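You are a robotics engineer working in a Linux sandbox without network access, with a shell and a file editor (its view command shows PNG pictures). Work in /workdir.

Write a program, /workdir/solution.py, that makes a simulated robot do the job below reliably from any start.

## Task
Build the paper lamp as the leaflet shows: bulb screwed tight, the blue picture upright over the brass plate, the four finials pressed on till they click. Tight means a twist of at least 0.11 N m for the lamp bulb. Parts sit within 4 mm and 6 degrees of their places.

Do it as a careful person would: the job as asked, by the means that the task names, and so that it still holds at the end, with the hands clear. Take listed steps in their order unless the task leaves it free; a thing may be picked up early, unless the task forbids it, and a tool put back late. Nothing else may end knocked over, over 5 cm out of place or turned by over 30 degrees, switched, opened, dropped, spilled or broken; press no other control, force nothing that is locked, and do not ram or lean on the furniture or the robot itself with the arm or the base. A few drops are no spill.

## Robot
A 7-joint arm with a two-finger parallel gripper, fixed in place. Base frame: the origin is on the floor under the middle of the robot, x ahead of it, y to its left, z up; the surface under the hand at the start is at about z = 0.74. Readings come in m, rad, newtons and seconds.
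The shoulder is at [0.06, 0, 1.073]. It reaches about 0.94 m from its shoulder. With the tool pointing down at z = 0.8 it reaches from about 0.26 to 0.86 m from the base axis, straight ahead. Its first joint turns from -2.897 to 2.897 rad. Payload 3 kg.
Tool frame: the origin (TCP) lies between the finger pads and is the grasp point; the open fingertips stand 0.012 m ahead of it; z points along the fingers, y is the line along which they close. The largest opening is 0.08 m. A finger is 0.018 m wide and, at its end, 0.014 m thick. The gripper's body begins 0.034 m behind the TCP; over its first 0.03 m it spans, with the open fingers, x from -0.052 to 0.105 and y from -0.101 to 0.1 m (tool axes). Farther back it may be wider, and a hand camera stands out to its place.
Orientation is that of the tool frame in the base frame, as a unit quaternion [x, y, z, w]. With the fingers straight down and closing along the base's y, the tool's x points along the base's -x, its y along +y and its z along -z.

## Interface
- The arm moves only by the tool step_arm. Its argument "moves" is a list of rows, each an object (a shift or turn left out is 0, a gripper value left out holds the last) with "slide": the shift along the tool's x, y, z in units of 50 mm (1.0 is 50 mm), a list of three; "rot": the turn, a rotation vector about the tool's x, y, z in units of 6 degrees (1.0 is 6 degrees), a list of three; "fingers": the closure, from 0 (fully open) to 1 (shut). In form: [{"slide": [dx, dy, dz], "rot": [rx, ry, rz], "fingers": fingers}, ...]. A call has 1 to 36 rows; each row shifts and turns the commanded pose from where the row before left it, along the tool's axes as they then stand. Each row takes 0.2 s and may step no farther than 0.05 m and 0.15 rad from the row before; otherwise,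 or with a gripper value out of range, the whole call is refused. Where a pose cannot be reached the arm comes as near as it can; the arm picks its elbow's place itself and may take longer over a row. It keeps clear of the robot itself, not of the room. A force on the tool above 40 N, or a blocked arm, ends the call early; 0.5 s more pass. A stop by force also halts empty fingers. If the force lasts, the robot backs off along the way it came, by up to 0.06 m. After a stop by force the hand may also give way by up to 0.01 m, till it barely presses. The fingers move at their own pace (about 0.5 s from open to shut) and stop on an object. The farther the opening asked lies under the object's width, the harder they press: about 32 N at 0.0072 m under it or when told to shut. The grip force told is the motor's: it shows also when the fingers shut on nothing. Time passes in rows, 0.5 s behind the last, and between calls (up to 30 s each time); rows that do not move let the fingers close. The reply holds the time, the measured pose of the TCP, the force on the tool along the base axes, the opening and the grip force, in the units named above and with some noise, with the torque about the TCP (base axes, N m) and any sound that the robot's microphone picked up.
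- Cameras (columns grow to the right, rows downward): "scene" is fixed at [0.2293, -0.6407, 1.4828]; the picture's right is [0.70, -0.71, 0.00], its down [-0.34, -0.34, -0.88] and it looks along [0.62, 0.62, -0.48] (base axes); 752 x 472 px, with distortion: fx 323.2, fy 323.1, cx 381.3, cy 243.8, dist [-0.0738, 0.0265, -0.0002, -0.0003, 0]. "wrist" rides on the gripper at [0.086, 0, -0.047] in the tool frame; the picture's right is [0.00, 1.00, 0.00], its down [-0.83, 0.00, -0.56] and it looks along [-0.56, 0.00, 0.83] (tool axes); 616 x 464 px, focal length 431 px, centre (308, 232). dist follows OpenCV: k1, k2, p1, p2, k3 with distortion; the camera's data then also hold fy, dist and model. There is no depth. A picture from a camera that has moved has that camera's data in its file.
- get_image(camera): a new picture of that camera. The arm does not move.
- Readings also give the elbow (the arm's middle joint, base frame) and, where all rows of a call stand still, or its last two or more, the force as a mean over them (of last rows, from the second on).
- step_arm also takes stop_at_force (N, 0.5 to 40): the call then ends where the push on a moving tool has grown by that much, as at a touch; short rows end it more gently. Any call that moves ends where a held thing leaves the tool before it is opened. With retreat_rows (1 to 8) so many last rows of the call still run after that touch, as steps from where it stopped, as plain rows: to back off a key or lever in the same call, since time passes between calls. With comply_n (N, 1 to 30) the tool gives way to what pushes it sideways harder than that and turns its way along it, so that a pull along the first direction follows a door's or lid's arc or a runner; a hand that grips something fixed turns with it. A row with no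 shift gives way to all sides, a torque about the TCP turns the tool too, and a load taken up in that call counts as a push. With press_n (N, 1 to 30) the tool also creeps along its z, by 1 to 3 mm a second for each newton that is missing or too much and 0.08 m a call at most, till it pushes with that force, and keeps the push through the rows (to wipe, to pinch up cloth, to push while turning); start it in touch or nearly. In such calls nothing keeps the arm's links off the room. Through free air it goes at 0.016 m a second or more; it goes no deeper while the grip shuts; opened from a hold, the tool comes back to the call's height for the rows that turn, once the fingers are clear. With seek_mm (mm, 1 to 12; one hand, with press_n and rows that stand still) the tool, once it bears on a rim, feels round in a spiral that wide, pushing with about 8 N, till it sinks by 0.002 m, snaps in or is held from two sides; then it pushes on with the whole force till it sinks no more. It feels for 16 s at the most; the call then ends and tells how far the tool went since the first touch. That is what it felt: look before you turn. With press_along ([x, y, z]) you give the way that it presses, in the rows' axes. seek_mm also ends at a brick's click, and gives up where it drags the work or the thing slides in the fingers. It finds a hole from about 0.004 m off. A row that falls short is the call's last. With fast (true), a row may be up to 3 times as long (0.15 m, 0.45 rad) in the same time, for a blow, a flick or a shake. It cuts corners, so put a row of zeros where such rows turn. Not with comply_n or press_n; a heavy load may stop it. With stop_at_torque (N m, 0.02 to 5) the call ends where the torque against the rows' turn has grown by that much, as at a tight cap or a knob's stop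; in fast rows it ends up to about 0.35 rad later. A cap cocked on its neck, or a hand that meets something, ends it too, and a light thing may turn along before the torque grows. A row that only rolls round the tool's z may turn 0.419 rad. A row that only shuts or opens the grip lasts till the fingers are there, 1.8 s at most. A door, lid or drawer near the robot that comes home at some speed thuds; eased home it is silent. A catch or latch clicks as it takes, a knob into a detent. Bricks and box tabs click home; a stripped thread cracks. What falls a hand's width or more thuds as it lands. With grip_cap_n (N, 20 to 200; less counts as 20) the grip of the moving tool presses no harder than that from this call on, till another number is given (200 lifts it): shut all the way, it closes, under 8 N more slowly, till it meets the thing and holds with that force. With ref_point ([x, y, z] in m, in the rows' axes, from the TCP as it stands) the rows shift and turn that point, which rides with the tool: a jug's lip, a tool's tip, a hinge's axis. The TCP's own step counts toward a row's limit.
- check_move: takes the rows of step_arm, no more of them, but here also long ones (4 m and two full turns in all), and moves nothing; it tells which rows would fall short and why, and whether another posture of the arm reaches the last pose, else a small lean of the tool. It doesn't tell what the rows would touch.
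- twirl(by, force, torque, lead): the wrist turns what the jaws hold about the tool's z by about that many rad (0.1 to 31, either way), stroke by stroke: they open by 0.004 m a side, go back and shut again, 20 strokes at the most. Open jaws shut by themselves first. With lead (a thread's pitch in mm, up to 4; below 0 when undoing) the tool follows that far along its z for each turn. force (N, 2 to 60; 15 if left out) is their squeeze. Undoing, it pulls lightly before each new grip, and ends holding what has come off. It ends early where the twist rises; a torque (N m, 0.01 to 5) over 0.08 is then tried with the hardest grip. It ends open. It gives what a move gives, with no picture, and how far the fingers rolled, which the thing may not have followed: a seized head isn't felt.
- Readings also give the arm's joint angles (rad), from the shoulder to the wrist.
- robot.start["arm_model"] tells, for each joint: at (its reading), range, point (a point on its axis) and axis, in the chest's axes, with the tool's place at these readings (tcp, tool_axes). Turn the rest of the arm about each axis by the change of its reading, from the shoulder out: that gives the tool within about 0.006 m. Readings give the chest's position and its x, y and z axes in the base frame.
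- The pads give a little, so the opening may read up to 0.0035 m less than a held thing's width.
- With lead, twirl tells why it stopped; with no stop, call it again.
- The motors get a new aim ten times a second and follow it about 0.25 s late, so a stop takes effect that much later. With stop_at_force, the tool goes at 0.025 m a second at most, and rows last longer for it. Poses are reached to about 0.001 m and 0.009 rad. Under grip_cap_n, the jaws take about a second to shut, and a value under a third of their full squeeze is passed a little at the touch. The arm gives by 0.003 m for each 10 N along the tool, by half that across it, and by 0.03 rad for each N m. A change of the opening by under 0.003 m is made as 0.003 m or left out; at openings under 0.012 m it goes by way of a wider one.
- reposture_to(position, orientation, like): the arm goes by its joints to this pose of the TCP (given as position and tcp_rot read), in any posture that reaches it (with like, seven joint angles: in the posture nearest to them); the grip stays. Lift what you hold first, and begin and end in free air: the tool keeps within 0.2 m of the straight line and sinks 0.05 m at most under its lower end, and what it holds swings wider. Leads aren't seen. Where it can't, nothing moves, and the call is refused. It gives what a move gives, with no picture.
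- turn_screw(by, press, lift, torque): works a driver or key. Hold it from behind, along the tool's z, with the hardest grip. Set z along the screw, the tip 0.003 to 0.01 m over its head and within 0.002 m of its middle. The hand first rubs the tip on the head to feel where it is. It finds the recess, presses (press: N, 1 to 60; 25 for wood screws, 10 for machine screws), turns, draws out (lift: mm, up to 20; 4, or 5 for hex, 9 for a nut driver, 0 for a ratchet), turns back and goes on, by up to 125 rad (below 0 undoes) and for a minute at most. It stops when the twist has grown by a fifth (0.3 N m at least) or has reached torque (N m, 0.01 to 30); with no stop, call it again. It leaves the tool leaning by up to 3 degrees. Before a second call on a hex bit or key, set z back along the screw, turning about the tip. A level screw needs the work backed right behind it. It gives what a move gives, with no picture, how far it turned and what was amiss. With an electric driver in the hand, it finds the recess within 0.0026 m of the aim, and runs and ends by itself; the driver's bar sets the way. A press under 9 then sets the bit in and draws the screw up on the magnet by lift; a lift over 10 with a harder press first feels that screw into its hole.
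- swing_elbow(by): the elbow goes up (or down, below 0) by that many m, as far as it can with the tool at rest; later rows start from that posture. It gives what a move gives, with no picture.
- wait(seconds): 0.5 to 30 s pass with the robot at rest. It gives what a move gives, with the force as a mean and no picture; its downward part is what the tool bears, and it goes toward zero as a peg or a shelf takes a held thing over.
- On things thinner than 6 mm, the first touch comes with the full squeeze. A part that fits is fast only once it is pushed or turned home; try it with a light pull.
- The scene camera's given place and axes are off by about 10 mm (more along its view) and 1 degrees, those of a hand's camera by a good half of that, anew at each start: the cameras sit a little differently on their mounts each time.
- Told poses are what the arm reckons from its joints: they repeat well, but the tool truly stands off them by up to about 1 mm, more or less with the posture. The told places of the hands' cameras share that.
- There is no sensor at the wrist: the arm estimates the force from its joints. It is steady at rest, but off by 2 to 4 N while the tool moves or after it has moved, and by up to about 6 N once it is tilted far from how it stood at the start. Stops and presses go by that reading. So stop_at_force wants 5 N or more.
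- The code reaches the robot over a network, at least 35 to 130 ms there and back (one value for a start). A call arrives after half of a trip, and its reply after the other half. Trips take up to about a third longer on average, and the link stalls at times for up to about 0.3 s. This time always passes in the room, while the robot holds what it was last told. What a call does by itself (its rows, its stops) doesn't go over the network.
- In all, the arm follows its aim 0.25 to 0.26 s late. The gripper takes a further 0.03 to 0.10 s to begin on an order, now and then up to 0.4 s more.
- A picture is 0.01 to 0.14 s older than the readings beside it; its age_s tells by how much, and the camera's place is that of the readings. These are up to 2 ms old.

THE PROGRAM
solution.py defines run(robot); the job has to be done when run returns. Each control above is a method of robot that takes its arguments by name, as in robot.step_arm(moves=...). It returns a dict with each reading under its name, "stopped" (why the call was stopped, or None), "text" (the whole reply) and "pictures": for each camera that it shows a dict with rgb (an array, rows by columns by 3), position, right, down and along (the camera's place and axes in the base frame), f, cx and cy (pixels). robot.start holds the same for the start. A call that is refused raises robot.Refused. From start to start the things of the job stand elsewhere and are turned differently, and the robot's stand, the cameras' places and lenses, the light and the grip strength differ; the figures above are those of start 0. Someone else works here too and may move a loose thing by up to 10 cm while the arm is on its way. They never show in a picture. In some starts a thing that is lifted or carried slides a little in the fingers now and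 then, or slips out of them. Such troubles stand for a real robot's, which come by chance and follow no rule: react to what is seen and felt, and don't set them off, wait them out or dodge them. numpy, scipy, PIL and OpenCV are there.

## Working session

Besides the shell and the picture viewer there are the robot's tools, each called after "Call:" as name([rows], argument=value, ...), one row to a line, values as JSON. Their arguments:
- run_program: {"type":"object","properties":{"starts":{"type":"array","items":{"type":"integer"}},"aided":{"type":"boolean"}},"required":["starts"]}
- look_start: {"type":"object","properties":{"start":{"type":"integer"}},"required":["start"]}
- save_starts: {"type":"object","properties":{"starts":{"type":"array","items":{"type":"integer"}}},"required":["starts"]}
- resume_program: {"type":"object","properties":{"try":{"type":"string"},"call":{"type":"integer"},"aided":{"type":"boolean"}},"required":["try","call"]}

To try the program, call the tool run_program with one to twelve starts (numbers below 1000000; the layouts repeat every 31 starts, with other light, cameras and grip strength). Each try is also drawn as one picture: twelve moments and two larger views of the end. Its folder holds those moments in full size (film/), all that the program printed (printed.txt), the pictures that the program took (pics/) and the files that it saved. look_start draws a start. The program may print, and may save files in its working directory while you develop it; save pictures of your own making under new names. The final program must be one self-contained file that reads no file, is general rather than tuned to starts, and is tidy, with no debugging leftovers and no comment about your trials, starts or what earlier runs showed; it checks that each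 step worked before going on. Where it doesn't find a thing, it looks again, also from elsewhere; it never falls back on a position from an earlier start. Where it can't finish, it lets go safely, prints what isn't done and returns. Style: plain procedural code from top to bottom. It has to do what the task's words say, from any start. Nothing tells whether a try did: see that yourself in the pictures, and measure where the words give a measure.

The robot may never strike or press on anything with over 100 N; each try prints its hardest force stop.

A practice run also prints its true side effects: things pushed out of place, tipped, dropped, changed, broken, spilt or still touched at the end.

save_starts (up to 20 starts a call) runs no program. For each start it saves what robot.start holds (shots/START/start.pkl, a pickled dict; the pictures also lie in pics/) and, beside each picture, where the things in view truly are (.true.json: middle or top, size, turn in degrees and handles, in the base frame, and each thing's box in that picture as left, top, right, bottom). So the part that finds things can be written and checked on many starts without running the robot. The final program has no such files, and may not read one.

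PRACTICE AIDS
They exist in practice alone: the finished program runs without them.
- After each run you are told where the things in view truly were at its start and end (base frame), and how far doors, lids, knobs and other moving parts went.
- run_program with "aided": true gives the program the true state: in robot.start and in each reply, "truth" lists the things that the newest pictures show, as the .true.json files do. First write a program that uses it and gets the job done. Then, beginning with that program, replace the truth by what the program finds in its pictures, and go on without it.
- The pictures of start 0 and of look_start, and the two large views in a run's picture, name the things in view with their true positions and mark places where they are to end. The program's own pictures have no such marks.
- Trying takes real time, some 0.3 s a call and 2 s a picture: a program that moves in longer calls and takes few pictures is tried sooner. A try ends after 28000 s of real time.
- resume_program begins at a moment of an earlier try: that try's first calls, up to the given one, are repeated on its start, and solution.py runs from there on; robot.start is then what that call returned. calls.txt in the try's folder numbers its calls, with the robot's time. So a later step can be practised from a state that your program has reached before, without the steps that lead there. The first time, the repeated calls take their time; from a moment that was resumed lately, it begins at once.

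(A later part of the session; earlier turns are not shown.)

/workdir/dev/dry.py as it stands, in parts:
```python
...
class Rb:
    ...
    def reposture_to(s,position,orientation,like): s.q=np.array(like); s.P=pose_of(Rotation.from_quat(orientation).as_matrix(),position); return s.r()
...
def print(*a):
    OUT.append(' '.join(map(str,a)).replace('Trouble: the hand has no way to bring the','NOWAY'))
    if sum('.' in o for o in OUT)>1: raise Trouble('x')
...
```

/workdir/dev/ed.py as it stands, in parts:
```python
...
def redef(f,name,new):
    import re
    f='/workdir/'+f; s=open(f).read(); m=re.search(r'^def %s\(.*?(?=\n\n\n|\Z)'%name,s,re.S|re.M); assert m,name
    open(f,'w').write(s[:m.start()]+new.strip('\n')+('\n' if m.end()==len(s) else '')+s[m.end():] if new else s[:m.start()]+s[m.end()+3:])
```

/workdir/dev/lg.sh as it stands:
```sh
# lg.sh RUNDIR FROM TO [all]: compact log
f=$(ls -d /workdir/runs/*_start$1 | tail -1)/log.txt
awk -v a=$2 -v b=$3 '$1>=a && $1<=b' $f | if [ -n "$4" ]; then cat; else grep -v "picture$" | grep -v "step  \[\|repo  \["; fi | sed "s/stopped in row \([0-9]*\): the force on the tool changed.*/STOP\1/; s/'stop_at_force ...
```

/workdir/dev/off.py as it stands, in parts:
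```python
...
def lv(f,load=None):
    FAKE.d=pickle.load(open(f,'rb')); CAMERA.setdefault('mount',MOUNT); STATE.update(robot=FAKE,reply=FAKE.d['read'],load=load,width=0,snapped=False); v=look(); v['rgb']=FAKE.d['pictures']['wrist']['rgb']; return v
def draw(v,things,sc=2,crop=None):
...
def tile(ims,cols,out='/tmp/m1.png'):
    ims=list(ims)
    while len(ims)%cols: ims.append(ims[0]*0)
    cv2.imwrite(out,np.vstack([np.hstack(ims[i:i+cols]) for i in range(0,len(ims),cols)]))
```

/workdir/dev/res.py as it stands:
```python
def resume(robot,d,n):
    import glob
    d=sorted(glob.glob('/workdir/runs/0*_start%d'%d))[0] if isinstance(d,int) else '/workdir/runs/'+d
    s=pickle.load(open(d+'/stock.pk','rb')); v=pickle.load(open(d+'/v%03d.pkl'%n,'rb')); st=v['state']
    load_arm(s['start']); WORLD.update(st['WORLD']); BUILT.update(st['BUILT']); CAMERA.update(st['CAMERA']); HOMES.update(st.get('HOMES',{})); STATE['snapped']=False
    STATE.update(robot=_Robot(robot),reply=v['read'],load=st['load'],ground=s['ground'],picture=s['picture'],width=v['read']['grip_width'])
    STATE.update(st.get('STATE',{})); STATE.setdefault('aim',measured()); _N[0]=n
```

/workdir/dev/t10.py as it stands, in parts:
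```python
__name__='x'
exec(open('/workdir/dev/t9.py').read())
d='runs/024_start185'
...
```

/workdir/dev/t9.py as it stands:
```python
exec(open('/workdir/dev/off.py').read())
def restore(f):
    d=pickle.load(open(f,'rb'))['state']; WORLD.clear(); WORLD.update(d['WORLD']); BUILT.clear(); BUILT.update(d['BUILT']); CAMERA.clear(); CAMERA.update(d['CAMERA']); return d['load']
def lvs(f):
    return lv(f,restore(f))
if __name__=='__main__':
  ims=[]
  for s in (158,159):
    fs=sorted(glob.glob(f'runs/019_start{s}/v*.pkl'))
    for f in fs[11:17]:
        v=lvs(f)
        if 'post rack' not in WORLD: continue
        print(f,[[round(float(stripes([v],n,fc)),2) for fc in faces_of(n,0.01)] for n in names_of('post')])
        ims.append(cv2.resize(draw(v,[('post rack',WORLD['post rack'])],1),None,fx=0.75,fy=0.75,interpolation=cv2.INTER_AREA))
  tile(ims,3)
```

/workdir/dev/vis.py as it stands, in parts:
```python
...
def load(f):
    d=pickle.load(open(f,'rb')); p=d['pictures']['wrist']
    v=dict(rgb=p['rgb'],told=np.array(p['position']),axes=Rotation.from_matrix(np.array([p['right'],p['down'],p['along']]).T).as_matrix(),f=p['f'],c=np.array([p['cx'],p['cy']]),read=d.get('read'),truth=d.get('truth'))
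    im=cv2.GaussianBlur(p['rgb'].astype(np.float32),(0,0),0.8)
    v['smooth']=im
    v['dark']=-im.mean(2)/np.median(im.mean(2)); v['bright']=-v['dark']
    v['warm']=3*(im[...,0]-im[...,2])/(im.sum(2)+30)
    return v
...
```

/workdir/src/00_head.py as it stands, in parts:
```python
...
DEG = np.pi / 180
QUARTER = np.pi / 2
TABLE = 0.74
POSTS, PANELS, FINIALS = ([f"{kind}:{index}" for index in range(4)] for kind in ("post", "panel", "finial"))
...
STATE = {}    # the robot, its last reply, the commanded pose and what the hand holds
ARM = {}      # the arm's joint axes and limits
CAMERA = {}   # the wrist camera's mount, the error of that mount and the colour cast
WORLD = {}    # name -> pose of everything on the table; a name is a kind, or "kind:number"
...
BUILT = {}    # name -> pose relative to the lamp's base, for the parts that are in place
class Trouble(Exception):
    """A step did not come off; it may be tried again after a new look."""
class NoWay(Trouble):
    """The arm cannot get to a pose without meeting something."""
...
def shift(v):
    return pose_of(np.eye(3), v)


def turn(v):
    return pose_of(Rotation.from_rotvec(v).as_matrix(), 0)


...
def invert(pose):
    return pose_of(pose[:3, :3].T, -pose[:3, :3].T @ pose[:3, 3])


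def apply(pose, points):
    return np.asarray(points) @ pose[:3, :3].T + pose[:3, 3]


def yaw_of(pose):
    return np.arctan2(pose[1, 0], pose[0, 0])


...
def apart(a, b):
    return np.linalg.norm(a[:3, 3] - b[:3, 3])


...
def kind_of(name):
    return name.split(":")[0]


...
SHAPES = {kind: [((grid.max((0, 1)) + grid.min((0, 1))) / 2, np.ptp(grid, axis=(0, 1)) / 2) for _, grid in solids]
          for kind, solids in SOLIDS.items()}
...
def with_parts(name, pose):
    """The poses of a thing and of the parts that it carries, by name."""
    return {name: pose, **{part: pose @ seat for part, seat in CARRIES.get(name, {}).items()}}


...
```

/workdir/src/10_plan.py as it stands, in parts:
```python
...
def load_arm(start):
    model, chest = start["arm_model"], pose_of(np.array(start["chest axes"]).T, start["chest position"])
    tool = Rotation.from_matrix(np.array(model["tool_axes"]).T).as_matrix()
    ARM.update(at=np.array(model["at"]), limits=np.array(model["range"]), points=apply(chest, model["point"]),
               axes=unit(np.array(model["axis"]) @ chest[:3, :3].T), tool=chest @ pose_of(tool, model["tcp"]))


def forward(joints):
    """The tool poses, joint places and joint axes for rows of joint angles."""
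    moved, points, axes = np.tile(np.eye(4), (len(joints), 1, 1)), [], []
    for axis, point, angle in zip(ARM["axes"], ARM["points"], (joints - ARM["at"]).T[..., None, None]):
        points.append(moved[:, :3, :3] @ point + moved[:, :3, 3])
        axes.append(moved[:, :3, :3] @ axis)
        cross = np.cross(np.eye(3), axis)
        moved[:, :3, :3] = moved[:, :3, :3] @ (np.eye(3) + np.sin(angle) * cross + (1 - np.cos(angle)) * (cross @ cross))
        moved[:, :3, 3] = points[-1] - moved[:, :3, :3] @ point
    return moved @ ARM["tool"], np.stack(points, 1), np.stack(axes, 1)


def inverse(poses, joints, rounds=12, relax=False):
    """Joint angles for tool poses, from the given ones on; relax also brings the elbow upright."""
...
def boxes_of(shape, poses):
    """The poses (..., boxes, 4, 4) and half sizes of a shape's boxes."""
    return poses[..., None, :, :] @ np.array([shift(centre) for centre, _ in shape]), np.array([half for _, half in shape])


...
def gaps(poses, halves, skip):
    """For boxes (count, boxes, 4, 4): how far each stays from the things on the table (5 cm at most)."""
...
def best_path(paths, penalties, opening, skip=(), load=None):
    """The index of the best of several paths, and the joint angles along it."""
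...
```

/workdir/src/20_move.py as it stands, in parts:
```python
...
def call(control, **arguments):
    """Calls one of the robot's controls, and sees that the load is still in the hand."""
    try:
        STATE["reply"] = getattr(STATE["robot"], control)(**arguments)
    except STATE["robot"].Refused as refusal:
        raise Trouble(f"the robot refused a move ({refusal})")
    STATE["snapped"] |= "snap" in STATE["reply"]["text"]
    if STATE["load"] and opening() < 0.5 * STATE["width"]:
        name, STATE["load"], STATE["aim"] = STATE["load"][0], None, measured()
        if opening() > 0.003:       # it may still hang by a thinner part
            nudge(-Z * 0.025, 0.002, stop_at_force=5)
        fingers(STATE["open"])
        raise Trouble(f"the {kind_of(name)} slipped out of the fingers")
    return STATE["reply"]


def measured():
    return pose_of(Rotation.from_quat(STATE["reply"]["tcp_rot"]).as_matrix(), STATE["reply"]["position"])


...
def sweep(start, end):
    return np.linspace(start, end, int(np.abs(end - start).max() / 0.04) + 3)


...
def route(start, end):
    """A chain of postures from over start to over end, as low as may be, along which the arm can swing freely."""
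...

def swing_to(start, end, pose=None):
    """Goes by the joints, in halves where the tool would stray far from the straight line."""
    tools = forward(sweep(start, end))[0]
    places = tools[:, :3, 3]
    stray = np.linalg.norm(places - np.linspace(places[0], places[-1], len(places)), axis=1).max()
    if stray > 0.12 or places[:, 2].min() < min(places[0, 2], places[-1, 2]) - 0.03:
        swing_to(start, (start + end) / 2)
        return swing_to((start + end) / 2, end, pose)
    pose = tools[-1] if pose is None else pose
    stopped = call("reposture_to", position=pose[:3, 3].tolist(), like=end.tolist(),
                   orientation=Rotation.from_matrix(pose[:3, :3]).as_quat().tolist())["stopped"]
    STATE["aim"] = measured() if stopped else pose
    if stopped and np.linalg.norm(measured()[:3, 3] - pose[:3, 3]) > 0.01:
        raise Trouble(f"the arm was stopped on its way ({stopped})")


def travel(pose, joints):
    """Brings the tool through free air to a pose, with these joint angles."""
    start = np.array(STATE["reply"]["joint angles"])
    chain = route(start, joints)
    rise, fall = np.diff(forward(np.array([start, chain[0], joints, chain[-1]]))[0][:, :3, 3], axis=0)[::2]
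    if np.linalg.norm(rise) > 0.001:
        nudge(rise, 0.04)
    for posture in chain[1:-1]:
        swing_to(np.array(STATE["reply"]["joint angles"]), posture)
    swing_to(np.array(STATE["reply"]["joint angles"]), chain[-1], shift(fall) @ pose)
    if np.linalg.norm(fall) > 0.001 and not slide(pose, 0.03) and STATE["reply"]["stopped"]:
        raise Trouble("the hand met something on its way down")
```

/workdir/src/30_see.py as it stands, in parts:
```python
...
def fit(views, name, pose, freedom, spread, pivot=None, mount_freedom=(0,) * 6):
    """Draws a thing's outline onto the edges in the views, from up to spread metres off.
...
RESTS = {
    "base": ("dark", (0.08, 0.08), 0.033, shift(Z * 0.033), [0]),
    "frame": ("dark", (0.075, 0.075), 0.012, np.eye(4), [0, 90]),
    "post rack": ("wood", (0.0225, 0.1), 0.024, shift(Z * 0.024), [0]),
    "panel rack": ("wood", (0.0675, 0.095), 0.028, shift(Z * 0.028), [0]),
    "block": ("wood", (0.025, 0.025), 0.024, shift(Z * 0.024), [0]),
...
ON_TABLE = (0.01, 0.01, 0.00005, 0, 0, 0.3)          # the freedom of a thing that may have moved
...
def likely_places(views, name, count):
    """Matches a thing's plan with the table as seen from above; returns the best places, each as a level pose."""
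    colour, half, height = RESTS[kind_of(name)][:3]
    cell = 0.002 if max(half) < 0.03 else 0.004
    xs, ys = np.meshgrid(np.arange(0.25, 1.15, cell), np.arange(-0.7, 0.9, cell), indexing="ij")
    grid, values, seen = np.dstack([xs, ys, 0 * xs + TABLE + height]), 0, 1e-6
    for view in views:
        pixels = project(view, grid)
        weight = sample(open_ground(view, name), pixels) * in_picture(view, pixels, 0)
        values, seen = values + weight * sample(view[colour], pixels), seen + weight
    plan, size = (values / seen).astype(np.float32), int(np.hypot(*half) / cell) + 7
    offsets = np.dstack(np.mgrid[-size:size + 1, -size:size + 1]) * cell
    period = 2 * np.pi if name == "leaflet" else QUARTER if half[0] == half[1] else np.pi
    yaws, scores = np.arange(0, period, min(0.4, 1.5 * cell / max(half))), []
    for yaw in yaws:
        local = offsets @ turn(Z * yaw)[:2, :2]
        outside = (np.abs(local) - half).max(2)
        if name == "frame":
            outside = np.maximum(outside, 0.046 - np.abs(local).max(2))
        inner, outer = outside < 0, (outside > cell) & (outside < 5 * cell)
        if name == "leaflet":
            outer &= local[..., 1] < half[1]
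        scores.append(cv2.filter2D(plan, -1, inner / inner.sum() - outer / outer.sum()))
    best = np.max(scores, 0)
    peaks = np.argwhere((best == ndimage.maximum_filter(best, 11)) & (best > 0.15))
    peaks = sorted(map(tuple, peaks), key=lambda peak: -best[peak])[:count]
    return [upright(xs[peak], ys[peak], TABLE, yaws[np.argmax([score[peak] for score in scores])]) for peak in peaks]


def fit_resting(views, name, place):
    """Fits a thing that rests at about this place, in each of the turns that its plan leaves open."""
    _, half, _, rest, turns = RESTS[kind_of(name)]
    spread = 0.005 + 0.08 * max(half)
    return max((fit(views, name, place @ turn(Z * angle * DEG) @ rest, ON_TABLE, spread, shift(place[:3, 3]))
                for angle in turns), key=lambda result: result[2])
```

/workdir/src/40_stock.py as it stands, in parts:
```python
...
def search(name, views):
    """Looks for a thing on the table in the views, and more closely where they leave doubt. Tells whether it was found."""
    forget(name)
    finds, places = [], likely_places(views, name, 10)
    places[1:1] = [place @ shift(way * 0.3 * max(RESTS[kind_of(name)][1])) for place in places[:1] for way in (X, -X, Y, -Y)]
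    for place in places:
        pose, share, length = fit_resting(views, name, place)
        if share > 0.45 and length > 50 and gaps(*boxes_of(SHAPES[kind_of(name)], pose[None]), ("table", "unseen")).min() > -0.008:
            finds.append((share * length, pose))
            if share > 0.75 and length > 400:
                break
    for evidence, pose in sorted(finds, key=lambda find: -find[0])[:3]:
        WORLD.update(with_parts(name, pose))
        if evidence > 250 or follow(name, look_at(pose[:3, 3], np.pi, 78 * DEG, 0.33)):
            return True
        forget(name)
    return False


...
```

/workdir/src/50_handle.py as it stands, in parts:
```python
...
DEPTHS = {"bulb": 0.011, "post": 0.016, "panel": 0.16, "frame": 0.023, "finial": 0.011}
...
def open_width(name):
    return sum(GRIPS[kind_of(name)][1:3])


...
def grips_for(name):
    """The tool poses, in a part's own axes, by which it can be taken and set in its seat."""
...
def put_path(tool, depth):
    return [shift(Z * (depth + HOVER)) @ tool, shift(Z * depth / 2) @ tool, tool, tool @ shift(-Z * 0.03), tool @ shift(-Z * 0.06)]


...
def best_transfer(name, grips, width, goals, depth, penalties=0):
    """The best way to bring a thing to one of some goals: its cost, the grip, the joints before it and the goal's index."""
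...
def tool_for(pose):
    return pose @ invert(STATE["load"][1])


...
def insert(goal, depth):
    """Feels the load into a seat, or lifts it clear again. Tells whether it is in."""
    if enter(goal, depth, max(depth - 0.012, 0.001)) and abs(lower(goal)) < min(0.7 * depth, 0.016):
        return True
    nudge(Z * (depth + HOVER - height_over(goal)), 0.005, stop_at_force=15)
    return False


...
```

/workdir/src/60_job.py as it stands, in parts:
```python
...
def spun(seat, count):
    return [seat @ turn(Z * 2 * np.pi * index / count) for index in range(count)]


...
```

```bash
cd /workdir && bash dev/lg.sh 222 800 1100 all | grep -n "refused" -B12 | head -70
```

```text
40- 853.2 #463 repo [486. -42.7 860.5] F [-0. 0. 1.] g 33.7 
41- 858.2 #464 step [485.5 -43.3 805.7] F [-1. 0. 2.] g 33.7 
42- 860.5 #466 picture
43- 860.5 follow finial:2 True [(0.83, 149)] e-t [-0.29 0.36 -0.01] dyaw 179.0 tilt 90.0 true 91
44- 860.5 #467 step [487.9 -17.4 781.7] F [-0. -0. 1.] g 33.7 
45- 861.6 #468 step {saf: 10} [490.4 7.3 756.7] F [-3. -1. 1.] g 33.7 
46- 863.8 #469 step [490.3 7.2 756.7] F [-3. -1. 1.] g 17.0 
47- 864.7 #470 step [490.4 7. 797.4] F [-1. -0. 0.] g 17.0 
48- 866.3 #471 step [ 490.3 7.2 1039.5] F [-1. -1. 1.] g 17.0 
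49- 868.9 #472 repo [ 502.6 29.1 1040. ] F [-2. -0. 1.] g 17.0 
50- 870.4 #473 repo [ 508.3 37.5 1040.2] F [-3. 1. 1.] g 17.0 
51- 872.1 #474 repo [ 533.6 36. 1040. ] F [-1. -1. 1.] g 17.0 
52: 874.2 PRINT Trouble: the robot refused a move (it found no way there; nothing moved).
--
82- 918.1 #507 repo [480.8 -41.6 980.3] F [0. 0. 1.] g 34.0 
83- 924.4 #508 step [481.1 -41.3 805.6] F [-1. -1. 2.] g 34.0 
84- 927.5 #510 picture
85- 927.5 follow finial:2 True [(0.88, 159)] e-t [-1.12 0.19 -0.01] dyaw -93.8 tilt 90.0 true 90
86- 927.5 #511 step [483. -16.8 780.9] F [-2. 0. 0.] g 34.0 
87- 928.5 #512 step {saf: 10} [486.3 8. 756.6] F [-3. -0. 2.] g 34.0 
88- 930.5 #513 step [486.3 8.1 756.6] F [-3. -0. 2.] g 16.7 
89- 931.5 #514 step [485.7 8.3 796.9] F [-2. -1. 0.] g 16.7 
90- 933.1 #515 step [ 485.4 7.9 1039.2] F [-3. 0. -0.] g 16.7 
91- 935.6 #516 repo [ 498.8 30.4 1039.7] F [-1. -1. 1.] g 16.7 
92- 937.1 #517 repo [ 506. 37.8 1040.3] F [-2. 0. 0.] g 16.7 
93- 938.8 #518 repo [ 533.1 36.2 1040.2] F [-2. -1. 0.] g 16.7 
94: 940.8 PRINT Trouble: the robot refused a move (it found no way there; nothing moved).
--
124- 983.2 #551 repo [484.1 -41.6 979.5] F [-1. 1. 0.] g 33.7 
125- 989.5 #552 step [483.9 -41.2 805.8] F [-0. -0. 3.] g 33.7 
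126- 992.6 #554 picture
127- 992.6 follow finial:2 True [(0.87, 157)] e-t [-0.5 0.55 -0.01] dyaw -91.8 tilt 90.0 true 90
128- 992.6 #555 step [486.6 -16.2 781.5] F [-1. 0. 2.] g 33.7 
129- 993.7 #556 step {saf: 10} [489.2 8.3 756.7] F [-1. 0. 1.] g 33.7 
130- 995.7 #557 step [489.2 8.3 756.8] F [-0. 0. 1.] g 16.3 
131- 996.6 #558 step [489.1 8.7 796.8] F [-1. 0. 1.] g 16.3 
132- 998.2 #559 step [ 489.7 8.3 1040.9] F [-0. 0. 1.] g 16.3 
133-1001.1 #560 repo [ 501.2 30.8 1039.5] F [-3. -2. 1.] g 16.3 
134-1002.6 #561 repo [ 507.7 38.7 1039.6] F [-1. 1. 0.] g 16.3 
135-1004.3 #562 repo [ 533.8 37.2 1039.7] F [-2. -0. -1.] g 16.3 
136:1006.3 PRINT Trouble: the robot refused a move (it found no way there; nothing moved).
--
166-1050.7 #595 repo [485. -41.1 979.9] F [-2. 2. 1.] g 34.3 
167-1057.0 #596 step [484.9 -41.3 806.1] F [-2. -1. 2.] g 34.3 
168-1060.0 #598 picture
169-1060.0 follow finial:2 True [(0.85, 153)] e-t [-0.32 0.72 -0.01] dyaw -91.7 tilt 90.0 true 90
170-1060.0 #599 step [487.2 -16.1 781.2] F [-1. 0. 2.] g 34.3 
171-1061.3 #600 step {saf: 10} [490.3 8.9 756.1] F [-2. -1. 3.] g 34.3 
172-1063.4 #601 step [490.2 8.9 756.1] F [-2. -1. 3.] g 16.3 
173-1064.4 #602 step [490.1 8.8 797.1] F [-1. -0. 1.] g 16.3 
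174-1066.0 #603 step [ 489.3 8.3 1040.9] F [-2. -1. 1.] g 16.3 
175-1068.6 #604 repo [ 502.7 30.7 1039.6] F [-1. 1. 0.] g 16.3 
176-1070.1 #605 repo [ 508.9 38.3 1040.5] F [-3. -1. 0.] g 16.3 
177-1071.8 #606 repo [ 534.3 37.2 1039.8] F [-1. -1. 1.] g 16.3 
178:1073.9 PRINT Trouble: the robot refused a move (it found no way there; nothing moved).
```

```bash
cd /workdir && sed -n '470,478p' runs/025_start222/calls.txt | cut -c1-400; cat dev/res.py; ls runs/025_start222 | head -20
```

```text
470 866.3 s step_arm
471 868.9 s step_arm
472 870.4 s reposture_to
473 872.1 s reposture_to
474 874.2 s reposture_to
475 878.1 s reposture_to
476 879.7 s step_arm
477 881.3 s step_arm
478 884.8 s step_arm

def resume(robot,d,n):
    import glob
    d=sorted(glob.glob('/workdir/runs/0*_start%d'%d))[0] if isinstance(d,int) else '/workdir/runs/'+d
    s=pickle.load(open(d+'/stock.pk','rb')); v=pickle.load(open(d+'/v%03d.pkl'%n,'rb')); st=v['state']
    load_arm(s['start']); WORLD.update(st['WORLD']); BUILT.update(st['BUILT']); CAMERA.update(st['CAMERA']); HOMES.update(st.get('HOMES',{})); STATE['snapped']=False
    STATE.update(robot=_Robot(robot),reply=v['read'],load=st['load'],ground=s['ground'],picture=s['picture'],width=v['read']['grip_width'])
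    STATE.update(st.get('STATE',{})); STATE.setdefault('aim',measured()); _N[0]=n
calls.txt
film
film.png
log.txt
pics
printed.txt
solution.py
stock.pk
v004.pkl
v007.pkl
v010.pkl
v013.pkl
v016.pkl
v019.pkl
v022.pkl
v025.pkl
v028.pkl
v031.pkl
v034.pkl
v037.pkl
```

```bash
cd /workdir && cat > dev/t16.py <<'E'
__name__='x'
exec(open('/workdir/dev/t9.py').read())
np.set_printoptions(precision=2)
d='runs/025_start222'
s=pickle.load(open(d+'/stock.pk','rb')); load_arm(s['start'])
print(ARM['limits'].T)
f=d+'/v466.pkl'; v=pickle.load(open(f,'rb')); restore(f); STATE.update(v['state']['STATE']); STATE['reply']=v['read']
print(v['read']['joint angles'], list(BUILT))
n='finial:2'
corners = [turn(Z * side * QUARTER) @ shift((-0.06, -0.06, 0)) for side in range(4)]
for c in corners:
    seats=spun(shift(Z * 0.172) @ c, 16)
    if any(apart(seats[0],b)<0.003 for b in BUILT.values()): continue
    cost,grip,j,i=best_transfer(n,grips_for(n),open_width(n),[WORLD['base']@x for x in seats],DEPTHS['finial'])
    print(cost,(WORLD['base']@c)[:3,3])
    if np.isinf(cost): continue
    tool=WORLD[n]@grip; q0=inverse((shift(Z*0.04)@tool)[None],j[None],30)[0][0]
    W=WORLD.pop(n); STATE['load']=(n,invert(grip)); STATE['reply']=dict(STATE['reply'],grip_width=0.017)
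    q1=best_path([put_path(tool_for(WORLD['base']@seats[i]),0.011)],0,0.017)[1][0]
    ch=np.array(route(q0,q1)); print(q0,q1); print(np.c_[ch,forward(ch)[0][:,:3,3]])
    WORLD[n]=W; STATE['load']=None
E
python3 dev/t16.py
```

```text
[[-2.86 -1.73 -2.86  0.1  -2.86 -0.58 -3.65]
 [ 2.86  1.73  2.86  3.04  2.86  3.12  2.08]]
[-0.36, 0.363, 0.03, 2.423, 1.033, 0.916, 0.443] ['bulb', 'post:3', 'post:1', 'post:2', 'post:0', 'panel:1', 'panel:3', 'panel:2', 'panel:0', 'frame', 'finial:0', 'finial:3', 'finial:1']
2.662876885269421 [0.63 0.18 0.77]
[-0.31  0.38  0.11  2.44  1.14  0.84  0.45] [ 1.82  0.87 -1.45  2.24  0.25  0.49  1.09]
[[-0.32 -0.22  0.05  2.47  0.84  1.22  0.95  0.49  0.01  1.04]
 [ 0.11 -0.16 -0.28  2.36  0.62  1.24  1.13  0.5   0.03  1.04]
 [ 0.68 -0.15 -0.71  2.27  0.28  1.24  1.32  0.51  0.04  1.04]
 [ 1.47 -0.32 -1.32  2.19 -0.29  1.25  1.6   0.53  0.04  1.04]
 [ 1.75  0.48 -1.62  2.18  0.14  0.97  1.1   0.59  0.07  1.04]
 [ 1.87  0.85 -1.52  2.22  0.22  0.55  1.07  0.63  0.19  1.04]]
```

```bash
cd /workdir && cat src/*.py dev/log.py dev/res.py > solution.py && cat >> solution.py <<'E'

def run(robot):
    resume(robot,'025_start222',466); STATE['reply']=robot.start
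    q=np.array(robot.start['joint angles']); builtins.print('at',q,robot.start['position'],robot.start['elbow'])
    A=np.array([1.47,-0.32,-1.32,2.19,-0.29,1.25,1.6]); B=np.array([1.75,0.48,-1.62,2.18,0.14,0.97,1.1]); C=np.array([1.87,0.85,-1.52,2.22,0.22,0.55,1.07])
    def go(name,j,like=True):
        p=forward(j[None])[0][0]
        try:
            r=robot.reposture_to(position=p[:3,3].tolist(),orientation=Rotation.from_matrix(p[:3,:3]).as_quat().tolist(),**({'like':j.tolist()} if like else {}))
            builtins.print(name,'ok',j,'->',np.array(r['joint angles']),np.array(r['position']),r['clock']); return True
        except robot.Refused as e: builtins.print(name,'refused',j,e); return False
    if go('B',B): go('back',q)
    if go('half',(q+B)/2):
        go('B after half',B); go('back',q)
    if go('C',C): go('back',q)
    if go('B no like',B,False): go('back',q)
    for k in (0.2,0.4,0.6,0.8,1.0): go('part %.1f'%k,q+(B-q)*k)
    go('C',C)
E
```

```text
(no output)
```

Call:
resume_program(try="025_start222", call=474, aided=true)

```text
start 222: the program ran to its end; ended at 891 s after 14 calls; force stops 0; side effects: an cap3 is still touched; picture: runs/026_start222/film.png
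truly, at the start (base frame, m): paper lamp base middle [0.637, 0.099, 0.767], turned 138.0 degrees; lamp post middle [0.75, 0.415, 0.847], turned 0.0 degrees; lamp post middle [0.75, 0.365, 0.847], turned -90.0 degrees; lamp post middle [0.75, 0.315, 0.847], turned 90.0 degrees; lamp post middle [0.75, 0.265, 0.847], turned 180.0 degrees; white lattice panel middle [0.763, -0.22, 0.825], turned -90.0 degrees; white lattice panel middle [0.713, -0.22, 0.825], turned -90.0 degrees; white lattice panel middle [0.667, -0.22, 0.825], turned -90.0 degrees; blue picture panel middle [0.613, -0.22, 0.825], turned -90.0 degrees; lamp top frame middle [0.568, 0.409, 0.769], turned -104.0 degrees; lamp bulb middle [0.796, 0.003, 0.755], turned 179.0 degrees; brass finial middle [0.613, -0.117, 0.749], turned -53.0 degrees; brass finial middle [0.688, -0.101, 0.749], turned -9.0 degrees; brass finial middle [0.491, 0.009, 0.749], turned -96.0 degrees; brass finial middle [0.753, -0.103, 0.749], turned -94.0 degrees
truly, at the end (base frame, m): paper lamp base middle [0.636, 0.099, 0.767], turned 139.0 degrees; lamp post middle [0.631, 0.184, 0.857], turned -132.0 degrees; lamp post middle [0.641, 0.015, 0.857], turned 48.0 degrees; lamp post middle [0.722, 0.104, 0.858], turned 138.0 degrees; white lattice panel middle [0.59, 0.138, 0.853], turned -132.0 degrees; white lattice panel middle [0.596, 0.054, 0.853], turned -41.0 degrees; white lattice panel middle [0.682, 0.06, 0.853], turned 48.0 degrees; blue picture panel middle [0.676, 0.143, 0.853], turned 139.0 degrees; lamp top frame middle [0.636, 0.098, 0.963], turned 139.0 degrees; brass finial middle [0.641, 0.015, 0.962], turned -56.0 degrees; brass finial middle [0.799, 0.236, 0.749], turned -1.0 degrees; brass finial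 middle [0.629, 0.187, 1.036], turned 140.0 degrees; paper lamp leaflet middle [1.009, 0.114, 0.873], turned -93.0 degrees
at [ 1.48 -0.34 -1.32  2.19 -0.31  1.25  1.62] [0.5336, 0.036, 1.0403] [0.1319, -0.093, 1.3781]
B refused [ 1.75  0.48 -1.62  2.18  0.14  0.97  1.1 ] it found no way there; nothing moved
half ok [ 1.61  0.07 -1.47  2.19 -0.09  1.11  1.36] -> [ 1.62  0.08 -1.48  2.19 -0.08  1.11  1.35] [0.56 0.05 1.02] 875.7
B after half ok [ 1.75  0.48 -1.62  2.18  0.14  0.97  1.1 ] -> [ 1.75  0.49 -1.62  2.18  0.15  0.97  1.09] [0.59 0.07 1.04] 877.2
back refused [ 1.48 -0.34 -1.32  2.19 -0.31  1.25  1.62] it found no way there; nothing moved
C ok [ 1.87  0.85 -1.52  2.22  0.22  0.55  1.07] -> [ 1.87  0.85 -1.52  2.22  0.22  0.56  1.07] [0.62 0.19 1.04] 878.7
back ok [ 1.48 -0.34 -1.32  2.19 -0.31  1.25  1.62] -> [ 1.47 -0.33 -1.32  2.19 -0.31  1.25  1.61] [0.53 0.04 1.04] 881.4
B no like ok [ 1.75  0.48 -1.62  2.18  0.14  0.97  1.1 ] -> [ 1.29  0.01 -1.06  2.16 -0.42  1.03  1.51] [0.59 0.07 1.04] 882.9
back ok [ 1.48 -0.34 -1.32  2.19 -0.31  1.25  1.62] -> [ 1.47 -0.34 -1.31  2.19 -0.31  1.25  1.62] [0.53 0.04 1.04] 884.4
part 0.2 ok [ 1.53 -0.18 -1.38  2.19 -0.22  1.2   1.51] -> [ 1.53 -0.17 -1.38  2.19 -0.22  1.2   1.52] [0.54 0.05 1.03] 885.4
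part 0.4 ok [ 1.59 -0.01 -1.44  2.19 -0.13  1.14  1.41] -> [ 1.52 -0.01 -1.38  2.19 -0.13  1.14  1.41] [0.55 0.05 1.02] 886.5
part 0.6 ok [ 1.64  0.15 -1.5   2.18 -0.04  1.08  1.31] -> [ 1.62  0.14 -1.48  2.18 -0.05  1.09  1.32] [0.56 0.06 1.02] 887.5
part 0.8 ok [ 1.7   0.32 -1.56  2.18  0.05  1.03  1.2 ] -> [ 1.69  0.33 -1.56  2.18  0.06  1.03  1.19] [0.58 0.06 1.02] 888.6
part 1.0 ok [ 1.75  0.48 -1.62  2.18  0.14  0.97  1.1 ] -> [ 1.75  0.49 -1.62  2.18  0.15  0.98  1.09] [0.59 0.07 1.04] 889.6
C ok [ 1.87  0.85 -1.52  2.22  0.22  0.55  1.07] -> [ 1.87  0.85 -1.52  2.22  0.22  0.55  1.07] [0.62 0.19 1.04] 891.0
```

```bash
cd /workdir && cp -r src src_025 && python3 - <<'E'
import sys
sys.path.insert(0,'/workdir/dev'); from ed import *
sub('src/20_move.py','raise Trouble(f"the robot refused a move ({refusal})")','raise NoWay(f"the robot refused a move ({refusal})")')
redef('src/20_move.py','swing_to','''
def swing_to(end, pose=None):
    """Goes to a posture by the joints; in halves if the tool would stray from the straight line, or the robot finds no way."""
    start = np.array(STATE["reply"]["joint angles"])
    tools = forward(sweep(start, end))[0]
    places, pose = tools[:, :3, 3], tools[-1] if pose is None else pose
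    stray = np.linalg.norm(places - np.linspace(places[0], places[-1], len(places)), axis=1).max()
    if stray < 0.12 and places[:, 2].min() > min(places[0, 2], places[-1, 2]) - 0.03:
        with suppress(NoWay):
            stopped = call("reposture_to", position=pose[:3, 3].tolist(), like=end.tolist(),
                           orientation=Rotation.from_matrix(pose[:3, :3]).as_quat().tolist())["stopped"]
            STATE["aim"] = measured() if stopped else pose
            if stopped and apart(measured(), pose) > 0.01:
                raise Trouble(f"the arm was stopped on its way ({stopped})")
            return
    if halvings == 0:
        raise NoWay("the robot finds no way to swing its arm")
    swing_to((start + end) / 2, None, halvings - 1)
    swing_to(end, pose, halvings - 1)
'''.replace('pose=None):','pose=None, halvings=4):'))
sub('src/20_move.py','''        swing_to(np.array(STATE["reply"]["joint angles"]), posture)
    swing_to(np.array(STATE["reply"]["joint angles"]), chain[-1], shift(fall) @ pose)''','''        swing_to(posture)
    swing_to(chain[-1], shift(fall) @ pose)''')
E
cat > dev/t17.py <<'E'
# t17.py RUN NAME: replay first-survey search
__name__='x'
exec(open('/workdir/dev/t9.py').read())
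np.set_printoptions(precision=3)
d=sorted(glob.glob('runs/*_start'+sys.argv[1]))[0]; name=sys.argv[2]
fs=sorted(glob.glob(d+'/v*.pkl')); st=pickle.load(open(d+'/stock.pk','rb'))
restore(fs[12]); print(list(WORLD)); 
CAMERA.update(pickle.load(open(fs[12],'rb'))['state']['CAMERA'])
views=[lv(f) for f in fs[:12]]
WORLD.pop(name,None)
true=st['WORLD'][name]; print('later',true[:3,3],yaw_of(true)/DEG)
for p in likely_places(views,name,10):
    r=fit_resting(views,name,p); print(p[:2,3],'%.0f'%(yaw_of(p)/DEG),'->',r[0][:3,3],'%.1f'%(yaw_of(r[0])/DEG),'%.2f %.0f'%r[1:])
r=fit(views,name,true,ON_TABLE,0.006,shift(true[:3,3])); print('from later',r[0][:3,3],r[1:])
tile([cv2.resize(draw(v,[(name,r[0])],1),None,fx=0.6,fy=0.6,interpolation=cv2.INTER_AREA) for v in views],4)
E
python3 dev/t17.py 235 leaflet; python3 dev/t17.py 233 leaflet; cp /tmp/m1.png /tmp/m2.png;  python3 dev/t17.py 219 "panel rack"
```

```text
['table', 'unseen']
later [0.811 0.145 0.74 ] -84.3840768248402
[0.83  0.152] -85 -> [0.821 0.143 0.74 ] -83.9 0.41 1456
[0.822 0.236] -85 -> [0.801 0.245 0.74 ] -84.5 0.39 1380
[1.102 0.196] 94 -> [1.118 0.194 0.74 ] 94.8 0.08 79
[1.11 0.12] 93 -> [1.126 0.114 0.74 ] 87.9 0.18 177
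[ 0.41 -0.26] -91 -> [ 0.392 -0.251  0.74 ] -89.9 0.37 572
[1.086 0.316] 99 -> [1.109 0.336 0.74 ] 97.1 0.22 128
[1.114 0.052] 93 -> [1.129 0.046 0.74 ] 89.8 0.22 199
[1.002 0.312] 174 -> [0.998 0.33  0.74 ] 173.9 0.31 459
[0.95  0.316] 174 -> [0.952 0.335 0.74 ] 173.9 0.24 496
[0.962 0.444] -146 -> [0.953 0.462 0.74 ] -146.9 0.21 300
from later [0.811 0.145 0.74 ] (np.float64(0.5988369163839965), np.float64(2258.8141650511625))
['table', 'unseen']
later [0.816 0.106 0.74 ] -84.96978424855932
[0.834 0.112] -85 -> [0.826 0.104 0.74 ] -84.8 0.32 1218
[0.83 0.18] -85 -> [0.819 0.19  0.74 ] -84.8 0.25 944
[1.11 0.12] 93 -> [1.13  0.123 0.74 ] 90.4 0.14 134
[1.114 0.044] 93 -> [1.129 0.044 0.74 ] 89.8 0.15 156
[ 0.41  -0.312] -90 -> [ 0.392 -0.312  0.74 ] -89.9 0.39 732
[1.106 0.2  ] 93 -> [1.129 0.2   0.74 ] 86.9 0.18 175
[1.098 0.252] 96 -> [1.101 0.266 0.74 ] 95.3 0.22 232
[ 0.41  -0.192] -90 -> [ 0.392 -0.188  0.74 ] -90.0 0.34 1132
[ 1.018 -0.028] -19 -> [ 1.015 -0.049  0.74 ] -18.1 0.14 264
[0.906 0.352] -152 -> [0.894 0.369 0.74 ] -153.3 0.13 349
from later [0.816 0.107 0.74 ] (np.float64(0.6468968151722254), np.float64(2590.0304510387937))
['table', 'unseen']
later [ 0.69  -0.27   0.768] -90.54180454714398
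[ 0.746 -0.268] 0 -> [ 0.743 -0.268  0.768] 4.1 0.07 221
[ 0.718 -0.224] 98 -> [ 0.713 -0.222  0.768] 100.7 0.06 219
[ 0.686 -0.228] 90 -> [ 0.688 -0.23   0.768] 86.9 0.15 522
[ 0.65  -0.272] 4 -> [ 0.649 -0.279  0.768] -0.0 0.10 297
[ 0.706 -0.268] 14 -> [ 0.709 -0.279  0.768] 17.0 0.09 277
[0.746 0.284] 29 -> [0.751 0.289 0.768] 30.8 0.11 441
[ 0.582 -0.196] 72 -> [ 0.581 -0.205  0.768] 72.8 0.09 299
[ 0.69  -0.328] 90 -> [ 0.685 -0.336  0.768] 88.3 0.13 247
from later [ 0.686 -0.27   0.768] (np.float64(0.7414360334319382), np.float64(2370.4678906581103))
```

```bash
cd /workdir && python3 - <<'E'
import sys
sys.path.insert(0,'/workdir/dev'); from ed import *
sub('src/40_stock.py','''    finds, places = [], likely_places(views, name, 10)
    places[1:1] = [place @ shift(way * 0.3 * max(RESTS[kind_of(name)][1])) for place in places[:1] for way in (X, -X, Y, -Y)]
    for place in places:
        pose, share, length = fit_resting(views, name, place)
        if share > 0.45 and length > 50 and gaps(*boxes_of(SHAPES[kind_of(name)], pose[None]), ("table", "unseen")).min() > -0.008:
            finds.append((share * length, pose))
            if share > 0.75 and length > 400:
                break
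''','''    finds, places, half = [], likely_places(views, name, 10), np.array([*RESTS[kind_of(name)][1], 0])
    reach = np.maximum(half, 0.2 * half.max())
    beside = [place @ shift(part * reach * way) for place in places[:4] for part in (0.3, 0.6) for way in (X, -X, Y, -Y)]
    for count, place in enumerate(places[:1] + beside[:4] + places[1:] + beside[4:]):
        pose, share, length = fit_resting(views, name, place)
        if share > 0.45 and length > 50 and gaps(*boxes_of(SHAPES[kind_of(name)], pose[None]), ("table", "unseen")).min() > -0.008:
            finds.append((share * length, pose))
        if finds and (share > 0.75 and length > 400 or count > len(places) + 2):
            break
''')
E
cat > dev/t18.py <<'E'
# t18.py GLOB...: replay the first-survey searches
__name__='x'
exec(open('/workdir/dev/t9.py').read())
import os
np.set_printoptions(precision=3)
for d in sum((sorted(glob.glob(g)) for g in sys.argv[1:]),[]):
    if not os.path.exists(d+'/stock.pk'): continue
    fs=sorted(glob.glob(d+'/v*.pkl')); st=pickle.load(open(d+'/stock.pk','rb')); W=st['WORLD']
    restore(fs[12]); WORLD.clear(); BUILT.clear(); WORLD.update(table=W['table'],base=W['base'],unseen=shift((0.83,0,TABLE)))
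    views=[lv(f) for f in fs[:12]]; out=[]; t=time.time()
    def near(n,p): return min(np.linalg.norm(apply(p,SHAPES[kind_of(n)][0][0])-apply(q,SHAPES[kind_of(n)][0][0])) for k,q in W.items() if kind_of(k)==kind_of(n))
    look_at=lambda *a:1
    def follow(n,v): out.append('(%s?)'%n[:2]); return near(n,WORLD[n])<0.012
    for n in ("leaflet", "frame", "panel rack", "post rack", "block", "bulb", *FINIALS):
        ok=search(n,views)
        if not ok: out.append('MISS '+n); WORLD.update(with_parts(n,W[n]))
        elif near(n,WORLD[n])>0.004: out.append('%s off %.0f'%(n,near(n,WORLD[n])*1000))
        if n=='post rack': del WORLD['unseen']
    print(d[-3:],'%.0fs'%(time.time()-t),' '.join(out),flush=True)
E
export OMP_NUM_THREADS=1 OPENBLAS_NUM_THREADS=1; (python3 dev/t18.py 'runs/025*' > /tmp/a0.txt 2>&1 & python3 dev/t18.py 'runs/024*' > /tmp/a1.txt 2>&1; wait); cat /tmp/a0.txt /tmp/a1.txt
```

```text
219 31s panel rack off 46 MISS finial:3
220 19s (fi?) (fi?)
221 29s 
222 12s 
223 28s 
225 27s 
229 24s 
232 18s 
233 16s 
235 19s (fi?)
246 14s (fi?)
247 16s 
179 53s MISS bulb (fi?) (fi?)
180 14s 
181 20s (fi?)
182 20s (fi?) (fi?)
183 14s 
184 13s (fi?)
185 15s 
186 25s 
189 19s (fi?) (fi?)
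190 31s 
192 29s 
196 26s (bu?) (fi?)
```

```bash
cd /workdir && python3 - <<'E'
import sys
sys.path.insert(0,'/workdir/dev'); from ed import *
sub('src/40_stock.py','''    beside = [place @ shift(part * reach * way) for place in places[:4] for part in (0.3, 0.6) for way in (X, -X, Y, -Y)]
    for count, place in enumerate(places[:1] + beside[:4] + places[1:] + beside[4:]):
''','''    beside = [place @ shift(part * reach * way) for place in places[:4 if name == "panel rack" else 1]
              for part in (0.3, 0.6) for way in (X, -X, Y, -Y)]
    for place in places + beside:
''')
sub('src/40_stock.py','''        if finds and (share > 0.75 and length > 400 or count > len(places) + 2):
            break
''','''            if share > 0.75 and length > 400:
                break
''')
E
export OMP_NUM_THREADS=1 OPENBLAS_NUM_THREADS=1; (python3 dev/t18.py 'runs/025*219' 'runs/025*233' > /tmp/a0.txt 2>&1 & python3 dev/t17.py 179 bulb > /tmp/a1.txt 2>&1; wait); cat /tmp/a0.txt /tmp/a1.txt
```

```text
219 26s 
233 16s 
['table', 'unseen']
later [ 0.522 -0.18   0.747] -129.36282160427896
[1.044 0.538] 32 -> [1.025 0.495 0.747] 61.8 0.17 26
[ 0.492 -0.21 ] 32 -> [ 0.526 -0.182  0.747] -135.7 0.68 236
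[0.848 0.022] 21 -> [0.853 0.067 0.747] -93.7 0.26 315
[1.096 0.4  ] 32 -> [1.093 0.358 0.747] 84.3 0.21 34
[1.048 0.51 ] 11 -> [1.072 0.468 0.747] 122.3 0.23 30
[1.108 0.382] 32 -> [1.093 0.339 0.747] 78.2 0.20 38
[0.848 0.128] 0 -> [0.852 0.08  0.747] 93.3 0.22 280
[0.848 0.408] 0 -> [0.852 0.36  0.747] 91.6 0.26 221
[ 0.41  -0.452] 0 -> [ 0.456 -0.463  0.747] 162.2 0.30 56
[0.848 0.258] 75 -> [0.838 0.218 0.747] 70.2 0.25 285
from later [ 0.526 -0.182  0.747] (np.float64(0.6847389595384787), np.float64(238.03028008242586))
```

View /tmp/m1.png

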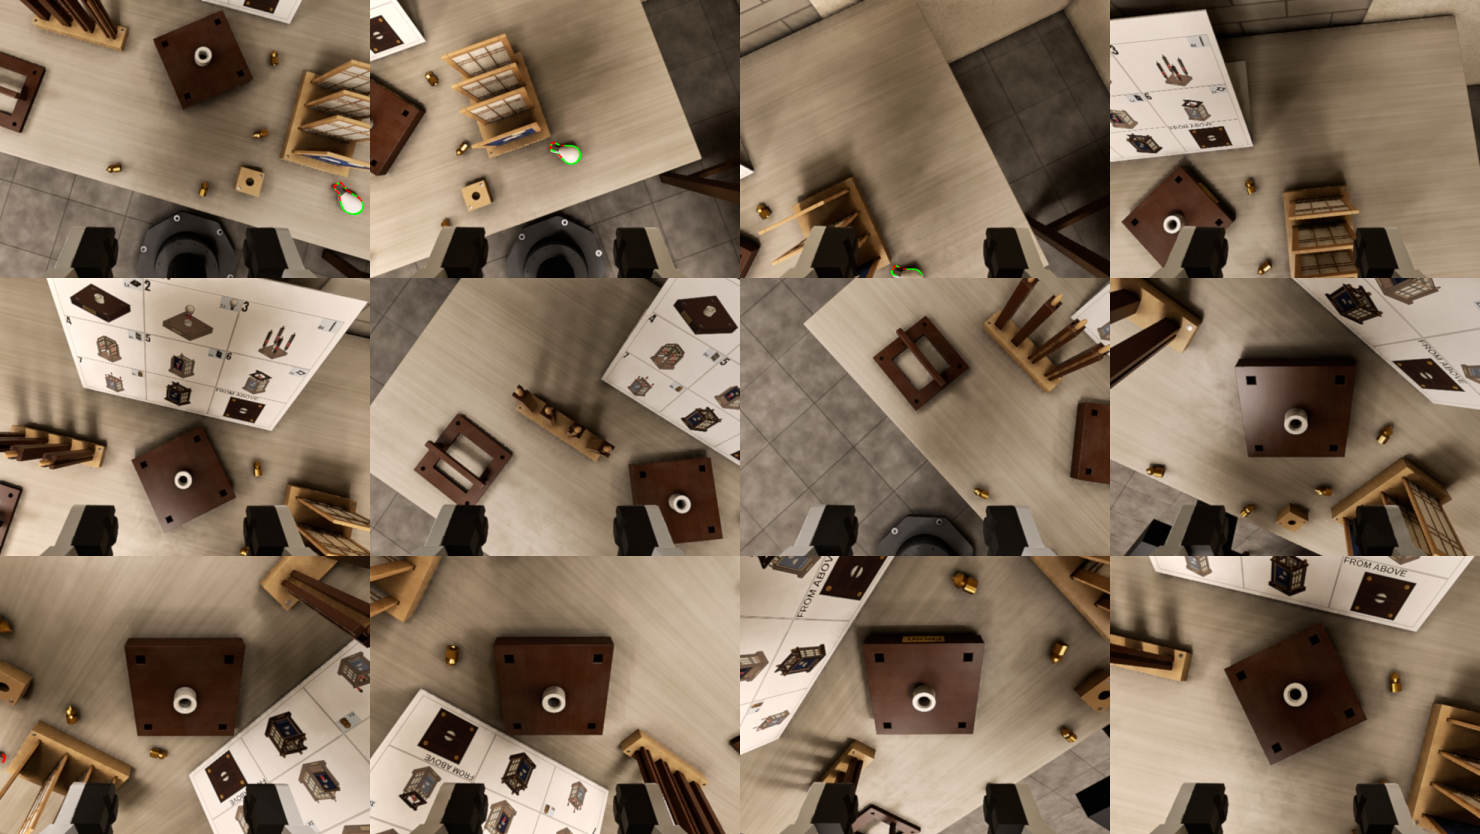

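```bash
cd /workdir && cat >> dev/t17.py <<'E'
WORLD.update({k:v for k,v in st['WORLD'].items() if k!=name and kind_of(k)!='finial'}); WORLD.pop('unseen')
for p in likely_places(views,name,3):
    r=fit_resting(views,name,p); print(p[:2,3],'->',r[0][:3,3],r[0][:3,2],'%.2f %.0f'%r[1:],gaps(*boxes_of(SHAPES[kind_of(name)], r[0][None]), ("table", "unseen")))
print(gaps(*boxes_of(SHAPES[kind_of(name)], true[None]), ("table", "unseen")), true[:3,2], WORLD['panel rack'][:3,3])
E
python3 dev/t17.py 179 bulb | tail -4; grep "search" runs/024_start179/log.txt | head -16
```

```text
[1.148 0.276] -> [1.171 0.238 0.747] [-0.472  0.843  0.259] 0.20 17 [[0.05 0.05]]
[1.148 0.092] -> [1.152 0.044 0.747] [-0.109  0.96   0.259] 0.16 20 [[0.05 0.05]]
[1.148 0.244] -> [1.17  0.203 0.747] [-0.4    0.879  0.259] 0.25 30 [[0.05 0.05]]
[[0.022 0.015]] [-0.613 -0.747  0.259] [ 0.64  -0.12   0.768]
  54.5 search leaflet True [(0.71, 3410), (0.47, 1904), (0.46, 2019)] [837.94 213.27 740.02]
  54.5 search frame True [(0.81, 1687), (0.77, 1618)] [522.06 572.37 740.01]
  54.5 search panel rack True [(0.71, 2907), (0.42, 1605), (0.37, 1691)] [ 640.02 -120.31  768.  ]
  54.5 search post rack True [(0.9, 5138)] [700.02 439.67 764.  ]
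  54.5 search block True [(0.86, 648)] [479.88  -0.28 764.  ]
  54.5 search bulb False [(0.62, 147), (0.58, 130), (0.56, 120)] 
 128.0 search leaflet True [(0.77, 3660), (0.41, 461), (0.41, 381)] [837.88 213.03 740.02]
 128.0 search frame True [(0.81, 2246), (0.75, 2041)] [521.96 572.27 740.01]
 128.0 search panel rack True [(0.78, 2821)] [ 640.07 -120.25  768.  ]
 128.0 search post rack True [(0.91, 5264)] [699.88 439.57 764.01]
 128.0 search block True [(0.85, 639)] [480.17  -0.13 764.  ]
 150.7 search bulb True [(1.0, 12), (1.0, 12), (1.0, 12)] [ 522.1  -180.11  746.84]
 150.7 search finial:0 True [(0.94, 812), (0.89, 314), (0.89, 314)] [737.8   12.06 749.  ]
 150.7 search finial:1 True [(0.93, 470), (0.89, 314), (0.89, 314)] [591.21 -11.4  749.  ]
 150.7 search finial:2 True [(0.97, 265), (0.89, 314), (0.89, 314)] [423.4  85.5 749. ]
 150.7 search finial:3 True [(0.97, 266), (0.97, 266), (0.97, 265)] [432.17 268.39 749.  ]
```

```bash
cd /workdir && python3 - <<'E'
import sys
sys.path.insert(0,'/workdir/dev'); from ed import *
sub('src/30_see.py','''    best = np.max(scores, 0)
''','''    best = np.max(scores, 0) * (np.hypot(xs, ys) < (1.2 if name == "leaflet" else 0.98))
''')
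E
sed -i 's/for p in likely_places(views,name,3):/for p in likely_places(views,name,6):/' dev/t17.py; python3 dev/t17.py 179 bulb | tail -7
python3 - <<'E'
import pickle,glob,numpy as np
r=[]
for f in glob.glob('/workdir/dev/stock/*.pk'):
    W=pickle.load(open(f,'rb'))['WORLD']
    r.append((max(np.hypot(*p[:2,3]) for k,p in W.items() if k!='leaflet'),np.hypot(*W['leaflet'][:2,3])))
print(np.max(r,0))
E
```

```text
[0.852 0.016] -> [0.828 0.056 0.747] [ 0.572 -0.778  0.259] 0.25 152 [[-0.032 -0.008]]
[ 0.492 -0.21 ] -> [ 0.526 -0.182  0.747] [-0.691 -0.675  0.259] 0.68 236 [[0.023 0.012]]
[0.852 0.248] -> [0.837 0.21  0.747] [0.347 0.901 0.259] 0.33 104 [[-0.027 -0.013]]
[0.95  0.112] -> [0.923 0.075 0.747] [0.572 0.779 0.259] 0.00 0 [[0.05 0.05]]
[0.91  0.044] -> [0.872 0.003 0.747] [0.57  0.78  0.259] 0.28 32 [[0.008 0.014]]
[0.894 0.044] -> [0.868 0.001 0.747] [0.486 0.835 0.259] 0.34 37 [[0.002 0.01 ]]
[[0.022 0.015]] [-0.613 -0.747  0.259] [ 0.64  -0.12   0.768]
[0.97001021 0.98489676]
```

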